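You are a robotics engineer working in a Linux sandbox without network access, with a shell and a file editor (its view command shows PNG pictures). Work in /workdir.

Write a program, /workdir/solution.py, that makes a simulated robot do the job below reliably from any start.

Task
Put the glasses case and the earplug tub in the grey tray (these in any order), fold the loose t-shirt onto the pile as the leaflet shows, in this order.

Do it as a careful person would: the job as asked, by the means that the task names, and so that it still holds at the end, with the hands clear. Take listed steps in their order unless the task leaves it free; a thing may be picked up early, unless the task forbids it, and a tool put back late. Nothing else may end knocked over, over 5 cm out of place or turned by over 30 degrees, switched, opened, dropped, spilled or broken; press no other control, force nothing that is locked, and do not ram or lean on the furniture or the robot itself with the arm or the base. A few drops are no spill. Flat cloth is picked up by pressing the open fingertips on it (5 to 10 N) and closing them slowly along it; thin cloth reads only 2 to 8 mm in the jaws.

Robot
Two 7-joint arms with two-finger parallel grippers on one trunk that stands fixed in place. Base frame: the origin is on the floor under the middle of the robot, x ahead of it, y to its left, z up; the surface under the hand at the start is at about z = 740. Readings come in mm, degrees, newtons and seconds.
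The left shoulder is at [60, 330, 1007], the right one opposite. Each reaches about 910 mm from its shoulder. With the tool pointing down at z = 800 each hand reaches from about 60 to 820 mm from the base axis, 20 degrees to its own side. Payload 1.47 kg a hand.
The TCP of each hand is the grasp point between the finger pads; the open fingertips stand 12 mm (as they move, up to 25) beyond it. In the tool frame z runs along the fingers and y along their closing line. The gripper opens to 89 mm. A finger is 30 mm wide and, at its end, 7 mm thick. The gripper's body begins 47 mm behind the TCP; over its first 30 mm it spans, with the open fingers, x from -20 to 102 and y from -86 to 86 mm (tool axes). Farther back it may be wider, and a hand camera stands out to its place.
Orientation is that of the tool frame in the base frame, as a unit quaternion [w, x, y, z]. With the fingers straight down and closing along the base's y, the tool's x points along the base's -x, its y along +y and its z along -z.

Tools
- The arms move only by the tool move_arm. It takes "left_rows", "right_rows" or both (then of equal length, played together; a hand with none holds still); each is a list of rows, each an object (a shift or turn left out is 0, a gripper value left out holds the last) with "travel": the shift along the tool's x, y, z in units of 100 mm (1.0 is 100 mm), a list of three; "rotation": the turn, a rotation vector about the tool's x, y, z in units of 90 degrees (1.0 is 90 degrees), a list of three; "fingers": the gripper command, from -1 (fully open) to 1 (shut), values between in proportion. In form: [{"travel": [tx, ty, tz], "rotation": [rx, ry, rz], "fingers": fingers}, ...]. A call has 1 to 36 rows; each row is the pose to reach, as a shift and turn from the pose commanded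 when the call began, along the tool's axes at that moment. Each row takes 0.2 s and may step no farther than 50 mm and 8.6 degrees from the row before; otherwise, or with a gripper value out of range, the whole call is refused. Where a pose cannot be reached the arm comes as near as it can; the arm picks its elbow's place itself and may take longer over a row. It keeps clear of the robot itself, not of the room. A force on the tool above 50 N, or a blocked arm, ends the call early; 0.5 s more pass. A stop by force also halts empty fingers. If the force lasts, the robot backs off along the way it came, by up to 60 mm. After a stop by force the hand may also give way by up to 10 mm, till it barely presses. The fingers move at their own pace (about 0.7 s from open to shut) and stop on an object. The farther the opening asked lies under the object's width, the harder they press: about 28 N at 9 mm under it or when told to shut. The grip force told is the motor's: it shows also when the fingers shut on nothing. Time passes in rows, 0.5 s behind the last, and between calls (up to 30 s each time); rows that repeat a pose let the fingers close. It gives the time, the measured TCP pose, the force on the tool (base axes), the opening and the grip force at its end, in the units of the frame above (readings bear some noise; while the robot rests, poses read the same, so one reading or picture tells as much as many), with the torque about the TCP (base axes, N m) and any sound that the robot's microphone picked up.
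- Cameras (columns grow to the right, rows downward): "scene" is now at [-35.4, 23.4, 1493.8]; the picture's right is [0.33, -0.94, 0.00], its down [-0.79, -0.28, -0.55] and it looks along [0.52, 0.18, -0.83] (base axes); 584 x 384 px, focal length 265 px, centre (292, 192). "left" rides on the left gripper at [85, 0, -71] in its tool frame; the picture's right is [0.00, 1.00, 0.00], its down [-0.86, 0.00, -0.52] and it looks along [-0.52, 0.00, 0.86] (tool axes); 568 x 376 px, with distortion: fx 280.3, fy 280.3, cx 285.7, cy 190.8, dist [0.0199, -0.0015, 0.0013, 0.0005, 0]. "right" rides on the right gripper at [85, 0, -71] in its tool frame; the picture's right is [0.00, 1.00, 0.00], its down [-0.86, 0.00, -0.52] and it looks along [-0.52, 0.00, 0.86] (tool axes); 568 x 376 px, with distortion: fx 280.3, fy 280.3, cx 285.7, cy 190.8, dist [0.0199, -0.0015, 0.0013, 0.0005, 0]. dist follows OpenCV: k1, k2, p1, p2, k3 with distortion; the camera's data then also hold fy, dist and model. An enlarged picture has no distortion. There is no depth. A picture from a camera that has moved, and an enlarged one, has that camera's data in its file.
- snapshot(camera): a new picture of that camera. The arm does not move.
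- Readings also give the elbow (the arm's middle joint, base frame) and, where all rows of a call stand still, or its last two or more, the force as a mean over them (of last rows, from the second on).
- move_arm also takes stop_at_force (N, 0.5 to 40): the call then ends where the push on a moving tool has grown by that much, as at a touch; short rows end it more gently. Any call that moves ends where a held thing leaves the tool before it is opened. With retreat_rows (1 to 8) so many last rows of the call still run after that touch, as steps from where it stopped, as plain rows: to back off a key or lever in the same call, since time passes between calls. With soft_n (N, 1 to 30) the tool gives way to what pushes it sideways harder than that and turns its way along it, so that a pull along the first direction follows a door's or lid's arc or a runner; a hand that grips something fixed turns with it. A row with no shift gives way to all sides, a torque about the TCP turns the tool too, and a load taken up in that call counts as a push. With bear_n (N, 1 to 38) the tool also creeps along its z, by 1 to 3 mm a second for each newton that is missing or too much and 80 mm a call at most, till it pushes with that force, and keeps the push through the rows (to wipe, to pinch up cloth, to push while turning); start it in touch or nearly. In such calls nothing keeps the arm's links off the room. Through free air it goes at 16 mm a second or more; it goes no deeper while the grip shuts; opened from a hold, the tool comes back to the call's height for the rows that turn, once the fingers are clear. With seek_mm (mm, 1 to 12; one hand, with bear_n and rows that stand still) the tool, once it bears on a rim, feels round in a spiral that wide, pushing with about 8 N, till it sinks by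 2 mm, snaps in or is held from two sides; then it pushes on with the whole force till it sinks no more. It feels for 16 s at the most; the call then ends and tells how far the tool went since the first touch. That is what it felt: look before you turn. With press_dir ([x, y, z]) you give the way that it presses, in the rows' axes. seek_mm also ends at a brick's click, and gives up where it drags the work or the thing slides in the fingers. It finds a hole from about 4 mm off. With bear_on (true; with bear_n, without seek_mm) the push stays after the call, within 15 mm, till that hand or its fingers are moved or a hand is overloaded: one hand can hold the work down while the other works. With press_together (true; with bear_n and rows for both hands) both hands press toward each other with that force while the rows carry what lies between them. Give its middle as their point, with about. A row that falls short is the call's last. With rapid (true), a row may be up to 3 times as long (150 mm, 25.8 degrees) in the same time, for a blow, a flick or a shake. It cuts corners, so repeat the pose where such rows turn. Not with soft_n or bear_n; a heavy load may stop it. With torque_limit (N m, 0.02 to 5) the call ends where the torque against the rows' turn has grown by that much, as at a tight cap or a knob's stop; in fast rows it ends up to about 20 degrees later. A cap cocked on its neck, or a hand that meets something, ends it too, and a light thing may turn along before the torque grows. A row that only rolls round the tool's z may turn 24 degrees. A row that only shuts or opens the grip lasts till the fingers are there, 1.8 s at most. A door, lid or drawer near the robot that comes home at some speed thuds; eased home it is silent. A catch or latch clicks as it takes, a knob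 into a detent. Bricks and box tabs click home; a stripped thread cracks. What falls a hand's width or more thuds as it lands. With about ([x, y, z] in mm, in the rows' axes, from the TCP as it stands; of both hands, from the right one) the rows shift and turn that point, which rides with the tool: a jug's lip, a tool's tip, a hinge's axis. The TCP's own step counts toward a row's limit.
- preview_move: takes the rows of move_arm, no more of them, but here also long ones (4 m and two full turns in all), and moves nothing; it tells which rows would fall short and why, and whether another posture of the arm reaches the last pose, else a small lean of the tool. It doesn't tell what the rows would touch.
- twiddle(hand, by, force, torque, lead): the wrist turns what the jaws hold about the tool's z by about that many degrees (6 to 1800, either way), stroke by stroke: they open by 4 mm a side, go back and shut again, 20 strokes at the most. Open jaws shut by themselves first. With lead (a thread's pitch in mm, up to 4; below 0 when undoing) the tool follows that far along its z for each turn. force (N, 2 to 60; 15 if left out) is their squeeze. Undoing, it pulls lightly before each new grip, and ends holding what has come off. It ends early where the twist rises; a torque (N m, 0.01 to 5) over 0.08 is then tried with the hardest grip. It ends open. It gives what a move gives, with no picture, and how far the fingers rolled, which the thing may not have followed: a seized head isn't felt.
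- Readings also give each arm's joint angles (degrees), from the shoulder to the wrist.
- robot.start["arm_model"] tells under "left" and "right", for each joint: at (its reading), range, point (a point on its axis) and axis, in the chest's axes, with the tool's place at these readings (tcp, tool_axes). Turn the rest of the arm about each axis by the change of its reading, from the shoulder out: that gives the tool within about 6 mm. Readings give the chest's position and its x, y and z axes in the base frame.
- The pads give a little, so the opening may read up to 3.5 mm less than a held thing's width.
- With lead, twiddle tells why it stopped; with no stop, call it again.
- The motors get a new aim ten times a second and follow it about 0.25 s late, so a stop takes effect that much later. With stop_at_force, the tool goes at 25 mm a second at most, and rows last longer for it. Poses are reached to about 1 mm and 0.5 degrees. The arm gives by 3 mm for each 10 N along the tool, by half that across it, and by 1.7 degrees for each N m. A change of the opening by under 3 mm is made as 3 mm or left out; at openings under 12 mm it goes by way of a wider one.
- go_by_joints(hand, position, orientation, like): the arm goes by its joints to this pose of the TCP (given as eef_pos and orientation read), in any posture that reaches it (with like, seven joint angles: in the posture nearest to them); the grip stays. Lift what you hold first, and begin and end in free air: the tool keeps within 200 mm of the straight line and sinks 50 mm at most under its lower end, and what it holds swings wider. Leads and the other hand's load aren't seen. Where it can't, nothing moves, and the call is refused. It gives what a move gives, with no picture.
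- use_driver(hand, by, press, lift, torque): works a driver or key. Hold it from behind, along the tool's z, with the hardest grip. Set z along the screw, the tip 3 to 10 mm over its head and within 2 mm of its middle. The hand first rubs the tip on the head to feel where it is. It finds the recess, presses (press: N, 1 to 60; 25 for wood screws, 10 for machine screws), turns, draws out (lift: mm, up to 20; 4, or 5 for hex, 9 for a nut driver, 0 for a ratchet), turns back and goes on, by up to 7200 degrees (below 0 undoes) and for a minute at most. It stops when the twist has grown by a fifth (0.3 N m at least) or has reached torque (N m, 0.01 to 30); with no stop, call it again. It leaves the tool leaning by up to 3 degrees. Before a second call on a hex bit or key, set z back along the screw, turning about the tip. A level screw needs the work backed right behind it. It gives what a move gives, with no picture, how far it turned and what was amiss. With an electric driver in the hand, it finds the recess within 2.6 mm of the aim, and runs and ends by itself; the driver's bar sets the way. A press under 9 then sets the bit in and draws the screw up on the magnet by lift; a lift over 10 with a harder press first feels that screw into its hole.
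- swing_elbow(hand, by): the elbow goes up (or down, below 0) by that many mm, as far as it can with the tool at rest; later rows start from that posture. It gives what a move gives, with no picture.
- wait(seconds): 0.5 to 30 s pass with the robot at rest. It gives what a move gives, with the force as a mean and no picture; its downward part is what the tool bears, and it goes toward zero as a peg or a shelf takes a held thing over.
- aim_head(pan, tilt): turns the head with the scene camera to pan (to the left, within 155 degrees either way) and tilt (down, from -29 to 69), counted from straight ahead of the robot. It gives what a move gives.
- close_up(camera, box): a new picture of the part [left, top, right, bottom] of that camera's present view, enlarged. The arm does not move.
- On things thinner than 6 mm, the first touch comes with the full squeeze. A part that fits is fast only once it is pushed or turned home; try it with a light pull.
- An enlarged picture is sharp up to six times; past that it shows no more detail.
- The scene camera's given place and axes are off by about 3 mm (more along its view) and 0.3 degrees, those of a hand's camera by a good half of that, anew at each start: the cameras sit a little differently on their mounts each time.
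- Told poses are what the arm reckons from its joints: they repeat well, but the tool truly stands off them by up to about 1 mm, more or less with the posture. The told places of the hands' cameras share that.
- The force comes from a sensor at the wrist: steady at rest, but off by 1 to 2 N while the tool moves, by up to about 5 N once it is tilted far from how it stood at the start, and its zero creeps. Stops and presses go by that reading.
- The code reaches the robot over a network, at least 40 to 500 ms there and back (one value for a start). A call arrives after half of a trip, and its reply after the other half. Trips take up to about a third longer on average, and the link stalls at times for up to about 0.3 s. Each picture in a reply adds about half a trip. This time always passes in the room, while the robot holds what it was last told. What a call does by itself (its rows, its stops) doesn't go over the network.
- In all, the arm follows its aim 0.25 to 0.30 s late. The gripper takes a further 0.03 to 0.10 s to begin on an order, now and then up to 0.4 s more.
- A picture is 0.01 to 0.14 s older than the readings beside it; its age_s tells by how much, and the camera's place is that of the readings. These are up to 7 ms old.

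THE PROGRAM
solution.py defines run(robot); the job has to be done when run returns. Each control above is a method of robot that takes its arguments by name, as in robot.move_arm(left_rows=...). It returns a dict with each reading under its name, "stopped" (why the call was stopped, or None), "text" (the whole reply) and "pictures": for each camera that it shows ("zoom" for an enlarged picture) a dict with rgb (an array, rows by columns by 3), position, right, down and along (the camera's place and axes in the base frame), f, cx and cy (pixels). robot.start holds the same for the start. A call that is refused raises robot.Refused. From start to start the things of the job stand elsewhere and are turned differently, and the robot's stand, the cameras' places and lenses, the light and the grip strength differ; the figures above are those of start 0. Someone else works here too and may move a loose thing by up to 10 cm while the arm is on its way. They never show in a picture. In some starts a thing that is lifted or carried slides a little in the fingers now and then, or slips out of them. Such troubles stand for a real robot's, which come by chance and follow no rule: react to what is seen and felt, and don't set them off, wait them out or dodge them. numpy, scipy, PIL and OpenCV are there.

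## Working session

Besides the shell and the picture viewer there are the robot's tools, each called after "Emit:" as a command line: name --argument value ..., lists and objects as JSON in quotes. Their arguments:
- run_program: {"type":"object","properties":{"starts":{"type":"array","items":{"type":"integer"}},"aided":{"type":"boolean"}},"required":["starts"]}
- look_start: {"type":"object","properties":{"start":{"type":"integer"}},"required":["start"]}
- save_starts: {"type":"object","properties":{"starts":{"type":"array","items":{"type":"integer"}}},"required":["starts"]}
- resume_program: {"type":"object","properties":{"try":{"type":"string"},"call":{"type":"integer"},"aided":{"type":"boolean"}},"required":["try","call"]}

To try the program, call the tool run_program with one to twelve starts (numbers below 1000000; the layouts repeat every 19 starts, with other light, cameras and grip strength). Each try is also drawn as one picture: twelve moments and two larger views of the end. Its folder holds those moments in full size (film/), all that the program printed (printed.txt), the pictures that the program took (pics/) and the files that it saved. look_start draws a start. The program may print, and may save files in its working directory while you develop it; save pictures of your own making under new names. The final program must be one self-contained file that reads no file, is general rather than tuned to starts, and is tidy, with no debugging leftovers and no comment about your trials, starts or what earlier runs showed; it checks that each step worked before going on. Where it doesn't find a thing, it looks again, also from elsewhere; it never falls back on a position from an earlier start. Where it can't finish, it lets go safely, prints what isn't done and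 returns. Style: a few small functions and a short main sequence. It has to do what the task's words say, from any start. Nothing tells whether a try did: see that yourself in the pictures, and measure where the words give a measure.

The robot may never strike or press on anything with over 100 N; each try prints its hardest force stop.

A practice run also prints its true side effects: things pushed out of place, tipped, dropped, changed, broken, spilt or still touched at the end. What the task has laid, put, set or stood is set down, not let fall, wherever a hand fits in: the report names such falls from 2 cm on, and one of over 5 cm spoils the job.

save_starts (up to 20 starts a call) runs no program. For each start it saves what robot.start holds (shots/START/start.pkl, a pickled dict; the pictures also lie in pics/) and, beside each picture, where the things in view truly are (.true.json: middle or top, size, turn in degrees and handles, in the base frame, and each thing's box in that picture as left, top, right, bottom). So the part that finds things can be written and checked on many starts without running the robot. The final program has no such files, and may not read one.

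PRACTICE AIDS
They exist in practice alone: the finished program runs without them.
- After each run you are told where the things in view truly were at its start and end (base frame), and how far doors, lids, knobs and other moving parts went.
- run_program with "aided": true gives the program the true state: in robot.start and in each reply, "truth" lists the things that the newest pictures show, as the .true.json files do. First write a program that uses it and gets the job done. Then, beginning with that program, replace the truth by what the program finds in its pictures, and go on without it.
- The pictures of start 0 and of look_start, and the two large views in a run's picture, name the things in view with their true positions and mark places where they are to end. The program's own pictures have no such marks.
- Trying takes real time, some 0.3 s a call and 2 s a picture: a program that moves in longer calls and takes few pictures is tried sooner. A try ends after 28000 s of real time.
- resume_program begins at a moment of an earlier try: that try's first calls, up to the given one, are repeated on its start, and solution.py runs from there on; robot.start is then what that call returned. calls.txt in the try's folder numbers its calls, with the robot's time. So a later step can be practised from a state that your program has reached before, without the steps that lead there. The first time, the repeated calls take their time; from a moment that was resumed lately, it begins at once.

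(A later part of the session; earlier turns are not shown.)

Emit:
run_program --starts '[0,1,2,13,17,5,3,8]' --aided true

```text
start 0: the program ran to its end; ended at 407 s after 203 calls; force stops 0; side effects: none; picture: runs/027_start0/film.png
truly, at the start (base frame, mm): glasses case middle [378.0, -100.0, 799.0], turned -78.0 degrees; grey tray inside top [718.0, -80.0, 744.0], turned -90.0 degrees; earplug tub middle [488.0, -80.0, 796.0], turned -90.0 degrees; orange work t-shirt middle [486.0, 316.0, 761.0], its own corners (two of the hem, then the upper outer ends) [[383.0, 340.0, 761.0], [433.0, 302.0, 759.0], [383.0, 331.0, 741.0], [348.0, 510.0, 741.0]], the middle of its top edge [558.0, 447.0, 741.0], 25% lying open; folded work t-shirt middle [452.0, -114.0, 769.0], turned -89.0 degrees; folded work t-shirt middle [469.0, -109.0, 749.0], turned -91.0 degrees
truly, at the end (base frame, mm): glasses case middle [714.0, -115.0, 764.0], turned -90.0 degrees; earplug tub middle [711.0, 1.0, 761.0], turned -88.0 degrees; orange work t-shirt middle [425.0, 289.0, 754.0], its own corners (two of the hem, then the upper outer ends) [[500.0, 446.0, 749.0], [363.0, 379.0, 764.0], [483.0, 369.0, 745.0], [363.0, 320.0, 757.0]], the middle of its top edge [419.0, 478.0, 742.0], 28% lying open
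Beginning the shirt anew: an arm stopped short: out of reach.
EXC Setback('an arm stopped short: out of reach')
rt 1532 calls 203

start 1: the program ran to its end; ended at 419 s after 212 calls; force stops 0; side effects: none; picture: runs/027_start1/film.png
truly, at the start (base frame, mm): glasses case middle [328.0, -250.0, 799.0], turned -78.0 degrees; grey tray inside top [668.0, -230.0, 744.0], turned -90.0 degrees; earplug tub middle [438.0, -230.0, 796.0], turned -90.0 degrees; orange work t-shirt middle [458.0, 262.0, 761.0], its own corners (two of the hem, then the upper outer ends) [[353.0, 258.0, 761.0], [410.0, 234.0, 759.0], [355.0, 250.0, 741.0], [274.0, 413.0, 741.0]], the middle of its top edge [493.0, 407.0, 741.0], 25% lying open; folded work t-shirt middle [402.0, -264.0, 769.0], turned -89.0 degrees; folded work t-shirt middle [419.0, -259.0, 749.0], turned -91.0 degrees; grey tray middle [668.0, -230.0, 755.0], turned -90.0 degrees
truly, at the end (base frame, mm): glasses case middle [671.0, -266.0, 764.0], turned -90.0 degrees; grey tray inside top [668.0, -230.0, 744.0], turned -90.0 degrees; earplug tub middle [671.0, -146.0, 761.0], turned -11.0 degrees; orange work t-shirt middle [405.0, -232.0, 806.0], its own corners (two of the hem, then the upper outer ends) [[475.0, -165.0, 794.0], [402.0, -260.0, 802.0], [410.0, -272.0, 803.0], [402.0, -240.0, 827.0]], the middle of its top edge [544.0, -241.0, 798.0], 21% lying open; folded work t-shirt middle [402.0, -264.0, 769.0], turned -89.0 degrees; folded work t-shirt middle [419.0, -259.0, 749.0], turned -91.0 degrees; grey tray middle [668.0, -230.0, 755.0], turned -90.0 degrees
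rt 1740 calls 212

start 2: the program ran to its end; ended at 494 s after 212 calls; force stops 0; side effects: none; picture: runs/027_start2/film.png
truly, at the start (base frame, mm): glasses case middle [478.0, -200.0, 799.0], turned -78.0 degrees; grey tray inside top [818.0, -180.0, 744.0], turned -90.0 degrees; earplug tub middle [588.0, -180.0, 796.0], turned -90.0 degrees; orange work t-shirt middle [664.0, 274.0, 761.0], its own corners (two of the hem, then the upper outer ends) [[560.0, 276.0, 761.0], [615.0, 249.0, 759.0], [561.0, 267.0, 741.0], [489.0, 434.0, 741.0]], the middle of its top edge [707.0, 418.0, 741.0], 25% lying open; folded work t-shirt middle [552.0, -214.0, 769.0], turned -89.0 degrees; folded work t-shirt middle [569.0, -209.0, 749.0], turned -91.0 degrees
truly, at the end (base frame, mm): glasses case middle [809.0, -215.0, 764.0], turned -92.0 degrees; grey tray inside top [818.0, -180.0, 744.0], turned -90.0 degrees; earplug tub middle [815.0, -94.0, 761.0], turned -27.0 degrees; orange work t-shirt middle [631.0, -201.0, 796.0], its own corners (two of the hem, then the upper outer ends) [[662.0, -120.0, 845.0], [751.0, -277.0, 810.0], [686.0, -149.0, 791.0], [655.0, -220.0, 784.0]], the middle of its top edge [609.0, -213.0, 814.0], 22% lying open; folded work t-shirt middle [552.0, -214.0, 769.0], turned -89.0 degrees; folded work t-shirt middle [569.0, -209.0, 749.0], turned -91.0 degrees; grey tray middle [818.0, -180.0, 755.0], turned -90.0 degrees
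rt 1927 calls 212

start 13: the program ran to its end; ended at 697 s after 304 calls; force stops 0; side effects: none; picture: runs/027_start13/film.png
truly, at the start (base frame, mm): glasses case middle [428.0, -100.0, 799.0], turned -78.0 degrees; grey tray inside top [768.0, -80.0, 744.0], turned -90.0 degrees; earplug tub middle [538.0, -80.0, 796.0], turned -90.0 degrees; orange work t-shirt middle [578.0, 365.0, 761.0], its own corners (two of the hem, then the upper outer ends) [[476.0, 391.0, 761.0], [524.0, 352.0, 759.0], [476.0, 382.0, 741.0], [443.0, 562.0, 741.0]], the middle of its top edge [652.0, 495.0, 741.0], 25% lying open; folded work t-shirt middle [502.0, -114.0, 769.0], turned -89.0 degrees; folded work t-shirt middle [519.0, -109.0, 749.0], turned -91.0 degrees; grey tray middle [768.0, -80.0, 755.0], turned -90.0 degrees
truly, at the end (base frame, mm): glasses case middle [765.0, -114.0, 764.0], turned -90.0 degrees; grey tray inside top [768.0, -80.0, 744.0], turned -90.0 degrees; earplug tub middle [763.0, 6.0, 761.0], turned -14.0 degrees; orange work t-shirt middle [403.0, 515.0, 751.0], its own corners (two of the hem, then the upper outer ends) [[560.0, 341.0, 745.0], [319.0, 136.0, 742.0], [652.0, 433.0, 741.0], [361.0, 819.0, 763.0]], the middle of its top edge [458.0, 753.0, 742.0], 47% lying open; folded work t-shirt middle [502.0, -114.0, 769.0], turned -89.0 degrees; folded work t-shirt middle [519.0, -109.0, 749.0], turned -91.0 degrees; grey tray middle [768.0, -80.0, 755.0], turned -90.0 degrees
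Beginning the shirt anew: a hand holds no cloth.
Beginning the shirt anew: the shirt does not spread out.
rt 2697 calls 304

start 17: the program ran to its end; ended at 503 s after 242 calls; force stops 0; side effects: none; picture: runs/027_start17/film.png
truly, at the start (base frame, mm): glasses case middle [327.0, -91.0, 799.0], turned -78.0 degrees; grey tray inside top [668.0, -80.0, 744.0], turned -90.0 degrees; earplug tub middle [437.0, -71.0, 796.0], turned -90.0 degrees; orange work t-shirt middle [417.0, 388.0, 761.0], its own corners (two of the hem, then the upper outer ends) [[324.0, 437.0, 761.0], [362.0, 388.0, 759.0], [322.0, 428.0, 741.0], [333.0, 610.0, 741.0]], the middle of its top edge [520.0, 496.0, 741.0], 25% lying open; folded work t-shirt middle [400.0, -105.0, 769.0], turned -89.0 degrees; folded work t-shirt middle [418.0, -99.0, 749.0], turned -91.0 degrees; grey tray middle [668.0, -80.0, 755.0], turned -90.0 degrees
truly, at the end (base frame, mm): glasses case middle [668.0, -117.0, 764.0], turned -90.0 degrees; grey tray inside top [668.0, -80.0, 744.0], turned -90.0 degrees; earplug tub middle [669.0, 2.0, 761.0], turned -11.0 degrees; orange work t-shirt middle [421.0, 388.0, 748.0], its own corners (two of the hem, then the upper outer ends) [[319.0, 718.0, 746.0], [456.0, 603.0, 750.0], [295.0, 65.0, 763.0], [744.0, 442.0, 741.0]], the middle of its top edge [520.0, 134.0, 742.0], 60% lying open; folded work t-shirt middle [400.0, -105.0, 769.0], turned -89.0 degrees; folded work t-shirt middle [418.0, -99.0, 749.0], turned -91.0 degrees; grey tray middle [668.0, -80.0, 755.0], turned -90.0 degrees
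Beginning the shirt anew: the shirt does not lie flat.
Beginning the shirt anew: the shirt does not lie flat.
rt 1919 calls 242

start 5: the program ran to its end; ended at 475 s after 211 calls; force stops 0; side effects: none; picture: runs/027_start5/film.png
truly, at the start (base frame, mm): glasses case middle [377.0, -197.0, 799.0], turned -77.0 degrees; grey tray inside top [718.0, -180.0, 744.0], turned -90.0 degrees; earplug tub middle [487.0, -176.0, 796.0], turned -89.0 degrees; orange work t-shirt middle [536.0, 233.0, 761.0], its own corners (two of the hem, then the upper outer ends) [[438.0, 270.0, 761.0], [481.0, 226.0, 759.0], [437.0, 262.0, 741.0], [426.0, 444.0, 741.0]], the middle of its top edge [625.0, 354.0, 741.0], 25% lying open; folded work t-shirt middle [451.0, -210.0, 769.0], turned -88.0 degrees; folded work t-shirt middle [468.0, -204.0, 749.0], turned -91.0 degrees; grey tray middle [718.0, -180.0, 755.0], turned -90.0 degrees
truly, at the end (base frame, mm): glasses case middle [716.0, -217.0, 764.0], turned -91.0 degrees; grey tray inside top [718.0, -180.0, 744.0], turned -90.0 degrees; earplug tub middle [716.0, -96.0, 761.0], turned -11.0 degrees; orange work t-shirt middle [487.0, 350.0, 747.0], its own corners (two of the hem, then the upper outer ends) [[657.0, 30.0, 742.0], [387.0, 7.0, 744.0], [478.0, 536.0, 762.0], [743.0, 461.0, 741.0]], the middle of its top edge [420.0, 644.0, 743.0], 73% lying open; folded work t-shirt middle [451.0, -210.0, 769.0], turned -88.0 degrees; folded work t-shirt middle [468.0, -204.0, 749.0], turned -91.0 degrees; grey tray middle [718.0, -180.0, 755.0], turned -90.0 degrees
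Beginning the shirt anew: no cloth where the end of the shirt should be.
Beginning the shirt anew: the shirt does not lie flat.
rt 1629 calls 211

start 3: the program ran to its end; ended at 319 s after 169 calls; force stops 0; side effects: none; picture: runs/027_start3/film.png
truly, at the start (base frame, mm): glasses case middle [378.0, -250.0, 799.0], turned -78.0 degrees; grey tray inside top [718.0, -230.0, 744.0], turned -90.0 degrees; earplug tub middle [488.0, -230.0, 796.0], turned -90.0 degrees; orange work t-shirt middle [500.0, 237.0, 761.0], its own corners (two of the hem, then the upper outer ends) [[409.0, 288.0, 761.0], [445.0, 238.0, 759.0], [406.0, 280.0, 741.0], [422.0, 461.0, 741.0]], the middle of its top edge [606.0, 343.0, 741.0], 25% lying open; folded work t-shirt middle [452.0, -264.0, 769.0], turned -89.0 degrees; folded work t-shirt middle [469.0, -259.0, 749.0], turned -91.0 degrees; grey tray middle [718.0, -230.0, 755.0], turned -90.0 degrees
truly, at the end (base frame, mm): glasses case middle [719.0, -267.0, 764.0], turned -90.0 degrees; grey tray inside top [718.0, -230.0, 744.0], turned -90.0 degrees; earplug tub middle [720.0, -147.0, 761.0], turned -12.0 degrees; orange work t-shirt middle [475.0, 320.0, 748.0], its own corners (two of the hem, then the upper outer ends) [[648.0, 29.0, 746.0], [401.0, -23.0, 742.0], [497.0, 483.0, 771.0], [709.0, 439.0, 742.0]], the middle of its top edge [386.0, 600.0, 747.0], 68% lying open; folded work t-shirt middle [452.0, -264.0, 769.0], turned -89.0 degrees; folded work t-shirt middle [469.0, -259.0, 749.0], turned -91.0 degrees; grey tray middle [718.0, -230.0, 755.0], turned -90.0 degrees
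Beginning the shirt anew: a hand holds no cloth.
Beginning the shirt anew: the shirt does not lie flat.
rt 993 calls 169

start 8: the program ran to its end; ended at 569 s after 296 calls; force stops 0; side effects: none; picture: runs/027_start8/film.png
truly, at the start (base frame, mm): glasses case middle [328.0, -248.0, 799.0], turned -78.0 degrees; grey tray inside top [668.0, -230.0, 744.0], turned -90.0 degrees; earplug tub middle [438.0, -228.0, 796.0], turned -90.0 degrees; orange work t-shirt middle [462.0, 264.0, 761.0], its own corners (two of the hem, then the upper outer ends) [[357.0, 268.0, 761.0], [412.0, 240.0, 759.0], [358.0, 260.0, 741.0], [290.0, 428.0, 741.0]], the middle of its top edge [508.0, 406.0, 741.0], 25% lying open; folded work t-shirt middle [401.0, -262.0, 769.0], turned -89.0 degrees; folded work t-shirt middle [419.0, -257.0, 749.0], turned -91.0 degrees; grey tray middle [668.0, -230.0, 755.0], turned -90.0 degrees
truly, at the end (base frame, mm): glasses case middle [668.0, -265.0, 764.0], turned -90.0 degrees; grey tray inside top [668.0, -230.0, 744.0], turned -90.0 degrees; earplug tub middle [667.0, -145.0, 761.0], turned -12.0 degrees; orange work t-shirt middle [385.0, 319.0, 746.0], its own corners (two of the hem, then the upper outer ends) [[242.0, 725.0, 769.0], [477.0, 415.0, 742.0], [238.0, -54.0, 754.0], [673.0, 468.0, 741.0]], the middle of its top edge [561.0, 112.0, 742.0], 67% lying open; folded work t-shirt middle [401.0, -262.0, 769.0], turned -89.0 degrees; folded work t-shirt middle [419.0, -257.0, 749.0], turned -91.0 degrees; grey tray middle [668.0, -230.0, 755.0], turned -90.0 degrees
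Beginning the shirt anew: the shirt does not lie flat.
Beginning the shirt anew: the shirt does not spread out.
rt 2252 calls 296
```

```bash
cd /workdir; ls; ls dev dev/src runs | head -120; wc -l dev/src/*.py
```

```text
dev
pics
runs
shots
solution.py
start0
dev:
build.py
kin.py
lg.py
lib0.py
pics.py
src
stages.py
t_vis.py
tops.py
variants.py
vis.py

dev/src:
a_head.py
b_vision.py
c_motion.py
d_tray.py
e_shirt.py
z_dev.py

runs:
002_start0
003_start0
004_start0
005_start0
006_start0
007_start0
008_start0
009_start0
010_start0
011_start0
012_start0
013_start0
014_start0
015_start0
016_start1
016_start2
016_start3
017_start0
018_start0
019_start0
020_start0
021_start0
022_start0
023_start0
024_start0
024_start1
024_start10
024_start13
024_start14
024_start17
024_start2
024_start3
024_start4
024_start5
024_start6
024_start8
025_start0
025_start1
025_start13
025_start17
025_start2
025_start5
026_start0
026_start1
026_start13
026_start17
026_start2
026_start5
027_start0
027_start1
027_start13
027_start17
027_start2
027_start3
027_start5
027_start8
   51 dev/src/a_head.py
  214 dev/src/b_vision.py
  182 dev/src/c_motion.py
   93 dev/src/d_tray.py
  272 dev/src/e_shirt.py
   76 dev/src/z_dev.py
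  888 total
```

```bash
cd /workdir; cat dev/src/a_head.py dev/src/b_vision.py
```

```text
"""Puts the earplug tub and the glasses case in the tray, then folds the loose t-shirt onto the pile.

Lengths are in mm and angles in degrees, in the base frame. The shirt is folded on the free part of the
table, left of the pile, with its collar to the left.
"""
from collections import namedtuple

import cv2
import numpy as np
from scipy.ndimage import binary_fill_holes, map_coordinates
from scipy.optimize import least_squares
from scipy.spatial.transform import Rotation

LEFT, RIGHT = HANDS = ("left", "right")
TABLE_Z, PILE_Z = 740.0, 779.0
PILE_LENGTH, PILE_WIDTH = 362.0, 286.0
TRAY_LENGTH, TRAY_WIDTH, TRAY_RIM_Z, TRAY_FLOOR_Z = 260.0, 120.0, 770.0, 744.0

# One half of the flat shirt's outline, as (distance from the collar, distance from the middle line).
NECK, SHOULDER, SLEEVE, CUFF, ARMPIT, HEM = np.array(
    [[0, 77], [59, 210], [188, 358], [299, 289], [284, 240], [682, 236]], float)


class Setback(Exception):
    """A step did not work out; the message says what was seen or felt."""


def unit(angle):
    return np.array([np.cos(np.radians(angle)), np.sin(np.radians(angle))])


def bearing(vector):
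    return np.degrees(np.arctan2(vector[1], vector[0]))


def nearest_turn(angle, to, period=360):
    return to + (angle - to + period / 2) % period - period / 2


class Frame(namedtuple("Frame", "origin angle")):
    """A place and a direction on the table; its points are given as (along, to the left)."""

    def axes(self):
        return np.array([unit(self.angle), unit(self.angle + 90)])

    def at(self, points):
        return self.origin + np.asarray(points, float) @ self.axes()

    def local(self, points):
        return (np.asarray(points, float) - self.origin) @ self.axes().T


# ---------------------------------------------------------------- seeing

CELL = 2.0
GRID = np.stack(np.meshgrid(np.arange(60, 1160, CELL), np.arange(-700, 1200, CELL), indexing="ij"), -1)


def project(picture, points):
    """Pixel positions of points in the base frame."""
    rays = points - picture["position"]
    depth = np.maximum(rays @ picture["along"], 1.0)
    x = np.clip(rays @ picture["right"] / depth, -2, 2)
    y = np.clip(rays @ picture["down"] / depth, -2, 2)
    k1, k2, p1, p2, k3 = picture.get("dist", np.zeros(5))
    r2 = x * x + y * y
    radial = 1 + r2 * (k1 + r2 * (k2 + r2 * k3))
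    x, y = x * radial + 2 * p1 * x * y + p2 * (r2 + 2 * x * x), y * radial + p1 * (r2 + 2 * y * y) + 2 * p2 * x * y
    return np.stack([picture["cx"] + picture["f"] * x, picture["cy"] + picture.get("fy", picture["f"]) * y], -1)


def from_above(picture, z):
    """The picture's colours on the table grid, as if all lay at height z; black where it doesn't see."""
    pixels = project(picture, np.dstack([GRID, np.full(GRID.shape[:2], z)])).astype(np.float32) - 0.5
    smooth = cv2.GaussianBlur(picture["rgb"].astype(np.float32), (0, 0), 0.7)
    return np.moveaxis(cv2.remap(smooth, pixels, None, cv2.INTER_LINEAR), -1, 0)


def sample(values, points):
    """The values of a map on the table grid at these points."""
    return map_coordinates(values, ((points - GRID[0, 0]) / CELL).T, order=1, mode="nearest", output=float)


def is_orange(r, g, b):
    return (r > 40) & (g < 0.72 * r) & (b < 0.56 * r)


def is_blue(r, g, b):
    return (b > 35) & (r < 0.62 * b) & (g < 0.9 * b)


def is_green(r, g, b):
    return (g > 35) & (r < 0.78 * g) & (b < 0.82 * g)


def is_dark_grey(r, g, b):
    bright, dim = np.maximum.reduce([r, g, b]), np.minimum.reduce([r, g, b])
    grey = (bright > 0) & (dim > 0.65 * bright)
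    return grey & (g < 0.74 * np.median(g[grey])) if grey.any() else grey


def within(frame, along, across):
    """Mask of a rectangle in a frame, given by its two ranges."""
    a, b = np.moveaxis(frame.local(GRID), -1, 0)
    return (a > along[0]) & (a < along[1]) & (b > across[0]) & (b < across[1])


def near(point, radius):
    return np.linalg.norm(GRID - point, axis=-1) < radius


def morph(mask, operation, size):
    kernel = cv2.getStructuringElement(cv2.MORPH_ELLIPSE, (int(size / CELL) | 1,) * 2)
    return cv2.morphologyEx(mask.astype(np.uint8), operation, kernel) > 0


def largest(mask):
    """The largest patch of a mask, with its holes filled."""
    count, labels, stats, _ = cv2.connectedComponentsWithStats(mask.astype(np.uint8))
    if count < 2:
        return mask
    return binary_fill_holes(labels == 1 + np.argmax(stats[1:, cv2.CC_STAT_AREA]))


def area(mask):
    return mask.sum() * CELL ** 2


def footprint(picture, colour, low, high):
    """Where an upright thing of that colour stands that reaches from height low to height high."""
    return colour(*from_above(picture, low)) & colour(*from_above(picture, high))


def bounding_box(mask):
    """Frame in the middle of a mask's smallest rectangle, along its long side; and its length and width."""
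    middle, (length, width), angle = cv2.minAreaRect(GRID[mask].astype(np.float32))
    if length < width:
        length, width, angle = width, length, angle + 90
    return Frame(np.array(middle), angle), length + CELL, width + CELL


def corner(mask, direction):
    """The mask's outermost corner in a direction, as a frame that points into the mask."""
    points = GRID[mask]
    if len(points) < 100:
        raise Setback("no cloth where a corner should be")
    height = points @ unit(direction)
    tip = points[height > height.max() - 1.5].mean(0)
    return Frame(tip, bearing(points[np.linalg.norm(points - tip, axis=1) < 50].mean(0) - tip))


def trace(*corners, spacing=12):
    """Evenly spaced points along a chain of corners."""
    return np.vstack([np.linspace(p, q, int(np.linalg.norm(np.subtract(q, p)) / spacing) + 1, endpoint=False)
                      for p, q in zip(corners, corners[1:])])


def fit_outline(mask, outline, guesses):
    """The frame in which an outline lies best on the mask's edge, and the share of it within 12 mm of that."""
    inside = mask.astype(np.uint8)
    depth = cv2.distanceTransform(inside, cv2.DIST_L2, 5) - cv2.distanceTransform(1 - inside, cv2.DIST_L2, 5)
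    depth = CELL * (depth - 0.5 * np.sign(depth))

    def gaps(p):
        return sample(depth, Frame(p[:2], p[2]).at(outline))

    def refine(guess):
        p = np.array([*guess.origin, guess.angle])
        for scale in (30, 5):
            result = least_squares(gaps, p, loss="cauchy", f_scale=scale, x_scale=[1, 1, 0.2], max_nfev=40)
            p = result.x
        return result

    best = min(map(refine, guesses), key=lambda result: result.cost)
    return Frame(best.x[:2], best.x[2]), np.mean(np.abs(best.fun) < 12)


def find_pile(picture):
    """Frame in the middle of the pile, pointing to its collar."""
    solid = morph(footprint(picture, is_orange, TABLE_Z + 10, PILE_Z - 3), cv2.MORPH_OPEN, 6)
    solid = binary_fill_holes(morph(solid, cv2.MORPH_CLOSE, 14)).astype(np.float32)
    cover = [cv2.blur(solid, (int((PILE_WIDTH + rim) / CELL), int((PILE_LENGTH + rim) / CELL))) for rim in (-20, 40)]
    middle = GRID[np.unravel_index(np.argmax(cover[0] - 0.7 * cover[1]), solid.shape)]
    x, y = PILE_LENGTH / 2 - 5, PILE_WIDTH / 2 - 4
    outline = trace((x - 45, y), (-x, y), (-x, -y), (x - 45, -y))
    pile, match = fit_outline(solid > 0, outline, [Frame(middle, angle) for angle in (-12, 0, 12)])
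    return pile if match > 0.6 else None


def find_tray(picture, pile):
    """Frame in the middle of the tray, along it and pointing left."""
    def outlined(r, g, b):
        dark = is_dark_grey(r, g, b) | is_green(r, g, b) | is_blue(r, g, b)
        return binary_fill_holes(morph(dark & (GRID[..., 0] > pile.origin[0] - PILE_LENGTH / 2), cv2.MORPH_CLOSE, 8))

    solid = morph(footprint(picture, outlined, TABLE_Z + 2, TRAY_RIM_Z), cv2.MORPH_OPEN, 50)
    count, labels = cv2.connectedComponents(solid.astype(np.uint8))
    for label in range(1, count):
        tray, length, width = bounding_box(labels == label)
        if abs(length - TRAY_LENGTH) < 25 and abs(width - TRAY_WIDTH) < 22:
            return Frame(tray.origin, nearest_turn(tray.angle, 90, 180))
    return None


def fit_tray(picture, tray):
    """The frame near a first estimate in which the picture steps from dark to light all round the tray's rim."""
    light = np.log(from_above(picture, TRAY_RIM_Z).sum(0) + 10)
    half = np.array([TRAY_LENGTH, TRAY_WIDTH]) / 2 - 2
    rim = trace((1, 1), (-1, 1), (-1, -1), (1, -1), (1, 1), spacing=0.12)

    def contrast(frame):
        return np.clip(sample(light, frame.at(rim * (half + 3))) - sample(light, frame.at(rim * (half - 3))), 0, 0.4).sum()

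    for step in (4, 1):
        shifts = step * np.arange(-5, 6)
        tray = max((Frame(tray.origin + (x, y), tray.angle + turn) for x in shifts for y in shifts
                    for turn in step * np.arange(-1, 1.1, 0.5)), key=contrast)
    return tray


Thing = namedtuple("Thing", "name colour low high length width place")
TUB = Thing("earplug tub", is_green, 26, 34, 50, 50, 84)
CASE = Thing("glasses case", is_blue, 10, 33, 148, 53, -36)


def find_thing(picture, thing, pile):
    """Frame in the middle of a thing, and the height it stands at; its colour shows from low to high above that."""
    for floor in (PILE_Z, TRAY_FLOOR_Z):
        solid = footprint(picture, thing.colour, floor + thing.low, floor + thing.high)
        solid = largest(morph(solid, cv2.MORPH_CLOSE, 14))
        if area(solid) > 0.35 * thing.length * thing.width:
            place = bounding_box(solid)[0]
            if floor != PILE_Z or np.all(np.abs(pile.local(place.origin)) < [PILE_LENGTH / 2, PILE_WIDTH / 2]):
                return place, floor
    return None, None


def cloth_mask(picture, pile, around=None):
    """The loose shirt on the table, or its part within a hand's breadth of a point."""
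    free = (GRID[..., 0] > pile.origin[0] - 215) & ~within(pile, (-215, 235), (-200, PILE_WIDTH / 2 + 8))
    mask = morph(is_orange(*from_above(picture, TABLE_Z + 4)) & free, cv2.MORPH_CLOSE, 8)
    return largest(morph(mask if around is None else mask & near(around, 110), cv2.MORPH_OPEN, 6))


def find_shirt(mask):
    """Frame at the collar, pointing to the hem, of a shirt whose far side lies flat; else None."""
    guesses = [Frame(corner(mask, angle + 35).origin - Frame(0, angle).at(HEM), angle) for angle in range(-150, -80, 15)]
    shirt, match = fit_outline(mask, trace(NECK, SHOULDER, SLEEVE, CUFF, ARMPIT, HEM), guesses)
    return shirt if match > 0.65 else None


def print_contrast(picture, shirt, z):
    """How much darker than the cloth the darkest spots are where the front of the shirt bears its print."""
    red = from_above(picture, z)[0]
    shade = (red / np.maximum(cv2.morphologyEx(red, cv2.MORPH_CLOSE, np.ones((13, 13))), 1))
    return 1 - np.percentile(shade[within(shirt, (125, 185), (-70, 70))], 8)


def end_point(mask, strip, side):
    """The point on the end of a strip that lies a finger's breadth in from its left (1) or right (-1) side."""
    if area(mask) < 3000:
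        raise Setback("no cloth where the end of the shirt should be")
    along, across = strip.local(GRID[mask]).T * [[1], [side]]
    lane = across[along > along.max() - 70].max() - 28
    return strip.at((along[np.abs(across - lane) < 12].max(), side * lane))
```

```bash
cd /workdir; cat dev/src/c_motion.py dev/src/d_tray.py
```

```text
# ---------------------------------------------------------------- moving

SHOULDERS = {LEFT: np.array([60.0, 330, 1007]), RIGHT: np.array([60.0, -330, 1007])}
TIP = 24.0  # how far the shut fingertips stand beyond the TCP
WRIST_NEAREST, WRIST_FARTHEST, TIP_FARTHEST = 170.0, 622.0, 875.0
UP = np.array([0, 0, 1.0, 0, 0, 0])


def aim(point, z, heading, lean=(0, 0)):
    """A hand's pose: the fingertips' place, the side that its camera is on, and how the fingers lean from upright."""
    return np.array([*point, z, heading, *lean], float)


HOME = {LEFT: aim((450, 400), 1030, 10), RIGHT: aim((450, -250), 1030, 10)}
PARKED = {LEFT: aim((280, 700), 1056, 40), RIGHT: aim((290, -450), 1100, -10)}


def leaned(lean):
    lean = np.atleast_2d(lean)
    return Rotation.from_rotvec(np.c_[lean[:, 1], -lean[:, 0], np.zeros(len(lean))], degrees=True)


def outward(hand, point):
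    return bearing(point[:2] - SHOULDERS[hand][:2])


def in_reach(hand, target, direction=None, margin=0):
    """The aim with the least added lean, outward or in the given direction, at which the wrist can be there."""
    out = unit(outward(hand, target))
    extras = np.arange(-40, 110, 0.25)
    leans = target[4:] + extras[:, None] * (out if direction is None else unit(direction))
    wrists = target[:3] + leaned(leans).apply([*(-76 * out), 271]) - SHOULDERS[hand]
    distance = np.linalg.norm(wrists, axis=1)
    excess = np.max([WRIST_NEAREST - distance, 90 - wrists[:, :2] @ out, distance - WRIST_FARTHEST], axis=0)
    excess = np.maximum(excess + margin, 0)
    return np.r_[target[:4], leans[np.argmin(10 * excess + np.abs(extras))]]


def drawn_in(hand, target):
    """The aim, no farther ahead than the hand can stretch."""
    _, y, z = target[:3] - SHOULDERS[hand]
    return np.r_[min(target[0], SHOULDERS[hand][0] + np.sqrt(max(TIP_FARTHEST ** 2 - y * y - z * z, 0))), target[1:]]


def tool_poses(hand, aims):
    """TCP places and orientations for a list of aims."""
    aims = np.array([in_reach(hand, target) for target in aims])
    turns = leaned(aims[:, 4:]) * Rotation.from_euler("xz", np.c_[np.full(len(aims), 180), aims[:, 3]], degrees=True)
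    return aims[:, :3] - turns.apply([0, 0, TIP]), turns


def in_rows(starts, ends, step):
    """Aims for the rows of a straight move of one or both hands, each row as long as is allowed."""
    shares = np.linspace(0, 1, 25)
    effort = np.full(len(shares) - 1, 1e-6)
    for hand in ends:
        places, turns = tool_poses(hand, starts[hand] + np.outer(shares, ends[hand] - starts[hand]))
        effort = np.maximum.reduce([effort, np.linalg.norm(np.diff(places, axis=0), axis=1) / step,
                                    np.degrees((turns[:-1].inv() * turns[1:]).magnitude()) / 7.5])
    total = np.r_[0, np.cumsum(effort)]
    rows = np.interp(np.linspace(0, total[-1], int(total[-1]) + 2)[1:], total, shares)
    return [{hand: starts[hand] + share * (ends[hand] - starts[hand]) for hand in ends} for share in rows]


def within_row_limits(steps):
    """Each hand's shifts and turns, with rows put in wherever a step would be too long for one row."""
    paths = {hand: np.r_[np.zeros((1, 6)), rows] for hand, rows in steps.items()}
    sizes = [np.linalg.norm(np.diff(path, axis=0).reshape(-1, 2, 3), axis=2) / (49.5, 8.5) for path in paths.values()]
    counts = np.max(sizes, axis=(0, 2)).astype(int) + 1
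    return {hand: np.vstack([np.linspace(p, q, count + 1)[1:] for p, q, count in zip(path, path[1:], counts)])
            for hand, path in paths.items()}


class Arms:
    """Both arms, with the aims and finger openings that they were last given."""

    def __init__(self, robot):
        self.robot, self.reading, self.aims = robot, robot.start, {}
        self.openings = {hand: self.width(hand) for hand in HANDS}

    def width(self, hand):
        return self.reading[hand + "_gripper_width"]

    def has_cloth(self, hand):
        return self.openings[hand] == 0 and self.width(hand) > 0.6

    def pose(self, hand):
        turn = Rotation.from_quat(np.roll(self.reading[hand + "_orientation"], -1))
        return np.array(self.reading[hand + "_eef_pos"], float), turn

    def tip(self, hand):
        place, turn = self.pose(hand)
        return place + turn.apply([0, 0, TIP])

    def set_posture(self, hand, target):
        """Goes to an aim by the joints, with the elbow up."""
        (place,), turns = tool_poses(hand, [target])
        side = 1 if hand == RIGHT else -1
        swing, far = outward(hand, place), np.linalg.norm((place - SHOULDERS[hand])[:2])
        like = [side * swing, -85 + far / 5, 0, 205 - far / 4, 0, 80, side * (swing - target[3])]
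        self.reading = self.robot.go_by_joints(hand=hand, position=place.tolist(), like=[float(a) for a in like],
                                               orientation=np.roll(turns.as_quat()[0], 1).tolist())
        self.aims[hand] = target

    def send(self, steps, **options):
        """One call; steps holds for each hand its rows as (shift, turn, opening)."""
        rows = {hand + "_rows": [{"travel": (np.asarray(shift) / 100).tolist(), "rotation": (np.asarray(turn) / 90).tolist(),
                                  "fingers": float(np.clip(1 - opening / 44.5, -1, 1))}
                                 for shift, turn, opening in steps[hand]] for hand in steps}
        self.reading = self.robot.move_arm(**rows, **options)

    def play(self, rows, **options):
        """Plays rows of aims from where the hands are; returns how many of them were done."""
        steps, places = {}, {}
        for hand in rows[0]:
            place, turn = self.pose(hand)
            places[hand], turns = tool_poses(hand, [row[hand] for row in rows])
            steps[hand] = np.c_[turn.inv().apply(places[hand] - place), (turn.inv() * turns).as_rotvec(degrees=True)]
        self.send({hand: [(row[:3], row[3:], self.openings[hand]) for row in path[:36]]
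                   for hand, path in within_row_limits(steps).items()}, **options)
        miss = np.max([np.linalg.norm(places[hand] - self.pose(hand)[0], axis=1) for hand in places], axis=0)
        done = len(rows) if miss[-1] < 8 else int(np.argmin(miss))
        self.aims.update(rows[max(done - 1, 0)])
        return done

    def move(self, *goals, step=45):
        """Moves through goals, each with an aim for one hand or both."""
        rows, starts = [], dict(self.aims)
        for goal in goals:
            rows += in_rows(starts, goal, step)
            starts.update(goal)
        stalls = 0
        while rows:
            done = self.play(rows[:35])
            rows, stalls = rows[done:], stalls + (done < min(3, len(rows)))
            if any(self.openings[hand] == 0 and not self.has_cloth(hand) for hand in HANDS):
                raise Setback("a hand holds no cloth")
            if stalls > 2 or "force" in (self.reading["stopped"] or ""):
                raise Setback(f"an arm stopped short: {self.reading['stopped'] or 'out of reach'}")

    def feel_down(self, hand, z, force):
        """Lowers a hand to height z or until it touches; tells whether it touched."""
        target = self.aims[hand] + (z - self.aims[hand][2]) * UP
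        self.play(in_rows(self.aims, {hand: target}, 8), stop_at_force=force)
        self.aims[hand] = np.r_[self.tip(hand), target[3:]]
        return self.reading["stopped"] is not None

    def fingers(self, hands, opening, rows=1, **options):
        """Opens or shuts the fingers on the spot, evenly over so many rows."""
        still = np.zeros(3)
        self.send({hand: [(still, still, w) for w in np.linspace(self.openings[hand], opening, rows + 1)[1:]]
                   for hand in hands}, **options)
        self.openings.update(dict.fromkeys(hands, opening))

    def rise(self, hands, z):
        self.move({hand: self.aims[hand] + max(z - self.aims[hand][2], 0) * UP for hand in hands})

    def straighten_up(self):
        """Brings both arms home with their elbows up, a posture that they lose in long work near the shoulders."""
        for hand in (RIGHT, LEFT):
            try:
                self.set_posture(hand, HOME[hand])
            except self.robot.Refused:
                self.reading = self.robot.swing_elbow(hand=hand, by=300)

    def go_home(self):
        self.rise(HANDS, TABLE_Z + 140)
        self.move(HOME)
        if any(abs(self.reading[hand + "_joint angles"][2]) > 20 for hand in HANDS):
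            self.straighten_up()

    def look(self, camera):
        return self.robot.snapshot(camera=camera)["pictures"][camera]

    def zoom(self, scene, frame, along, across):
        """An enlarged scene picture of a rectangle in a frame."""
        corners = frame.at([(a, b) for a in along for b in across])
        pixels = project(scene, np.c_[corners, np.full(4, TABLE_Z + 20)]).clip(0, scene["rgb"].shape[1::-1])
        box = [int(p) for p in (*pixels.min(0), *pixels.max(0))]
        return self.robot.close_up(camera="scene", box=box)["pictures"]["zoom"]


# ---------------------------------------------------------------- the things for the tray

HEAD_VIEWS = [(15, 52), (0, 48), (-15, 58), (30, 55)]
CARRY_Z = PILE_Z + 14  # the underside of a carried thing, low so that a slip does no harm
GRIP_Z = 6  # the fingertips above that underside


def search(arms, find, what):
    """Looks from one view after another until find makes something of the scene picture."""
    arms.go_home()
    arms.move(PARKED)
    for pan, tilt in HEAD_VIEWS:
        arms.robot.aim_head(pan=pan, tilt=tilt)
        found = find(arms.look("scene"))
        if found is not None:
            arms.move(HOME)
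            return found
    raise Setback(f"the {what} is nowhere to be seen")


def locate_pile(arms):
    """The pile, found in the scene picture and measured with the right hand's camera."""
    pile = search(arms, find_pile, "pile")
    arms.move({RIGHT: aim(pile.at((10, 150)), 1080, 90)})
    return find_pile(arms.look(RIGHT)) or pile


def locate_tray(arms, pile):
    """The tray, found in the scene picture and measured with the right hand's camera."""
    tray = search(arms, lambda scene: find_tray(arms.zoom(scene, pile, (-200, 450), (-300, 300)), pile), "tray")
    arms.move({RIGHT: aim(tray.at((55, 10)), 970, tray.angle)})
    return fit_tray(arms.look(RIGHT), tray)


def grip_heading(thing, place, other):
    """Across the case; for the round tub, so that no finger comes down between it and the other thing."""
    if thing is CASE:
        return nearest_turn(place.angle, 45, 180)
    if other is None or np.linalg.norm(other.origin - place.origin) > 140:
        return 90
    closest = other.at((np.clip(other.local(place.origin)[0], -50, 50), 0))
    return nearest_turn(bearing(closest - place.origin), 45, 180)


def pick_up(arms, thing, pile, place):
    """Homes in on a thing with the hand's camera, grips it and lifts it."""
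    heading = nearest_turn(place.angle, 45, 180) if thing is CASE else 90
    arms.move({RIGHT: aim(place.origin, PILE_Z + 130, heading)})
    arms.fingers([RIGHT], 80)
    for _ in range(6):
        picture = arms.look(RIGHT)
        place, floor = find_thing(picture, thing, pile)
        if place is None:
            raise Setback(f"the {thing.name} is not under the hand")
        heading = grip_heading(thing, place, find_thing(picture, CASE, pile)[0])
        above = aim(place.origin, floor + 65, heading)
        if np.abs(above - arms.aims[RIGHT])[:3].max() < 5:
            break
        arms.move({RIGHT: np.r_[above[:2], arms.aims[RIGHT][2], above[3:]]}, {RIGHT: above})
    if arms.feel_down(RIGHT, floor + GRIP_Z, 6) and arms.tip(RIGHT)[2] > floor + GRIP_Z + 8:
        raise Setback(f"a finger came down on something beside the {thing.name}")
    arms.fingers([RIGHT], thing.width - 10)
    if abs(arms.width(RIGHT) - thing.width) > 6:
        raise Setback(f"the {thing.name} is not in the fingers")
    arms.rise([RIGHT], CARRY_Z + GRIP_Z)


def set_down(arms, thing, tray):
    """Carries the held thing to its place in the tray, lowers it till it stands and lets go."""
    arms.move({RIGHT: aim(tray.at((thing.place, 0)), CARRY_Z + GRIP_Z, tray.angle)}, step=30)
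    if arms.width(RIGHT) < thing.width - 6:
        raise Setback(f"the {thing.name} slipped out of the fingers")
    arms.feel_down(RIGHT, TRAY_FLOOR_Z - 4, 4)
    arms.fingers([RIGHT], thing.width + 13)
    arms.rise([RIGHT], PILE_Z + 120)


def stow(arms, thing, pile):
    """Puts a thing in its place in the tray, until the hand's camera sees it standing there."""
    for attempt in range(6):
        try:
            tray = locate_tray(arms, pile)
            place, _ = find_thing(arms.look(RIGHT), thing, pile)
            if place is not None and np.all(np.abs(tray.local(place.origin) - (thing.place, 0)) < (16, 28)):
                return True
            pick_up(arms, thing, pile, search(arms, lambda scene: find_thing(scene, thing, pile)[0], thing.name))
            set_down(arms, thing, tray)
        except Setback as setback:
            print(f"Trying the {thing.name} again: {setback}.")
            arms.fingers([RIGHT], thing.width + 13)
    return False
```

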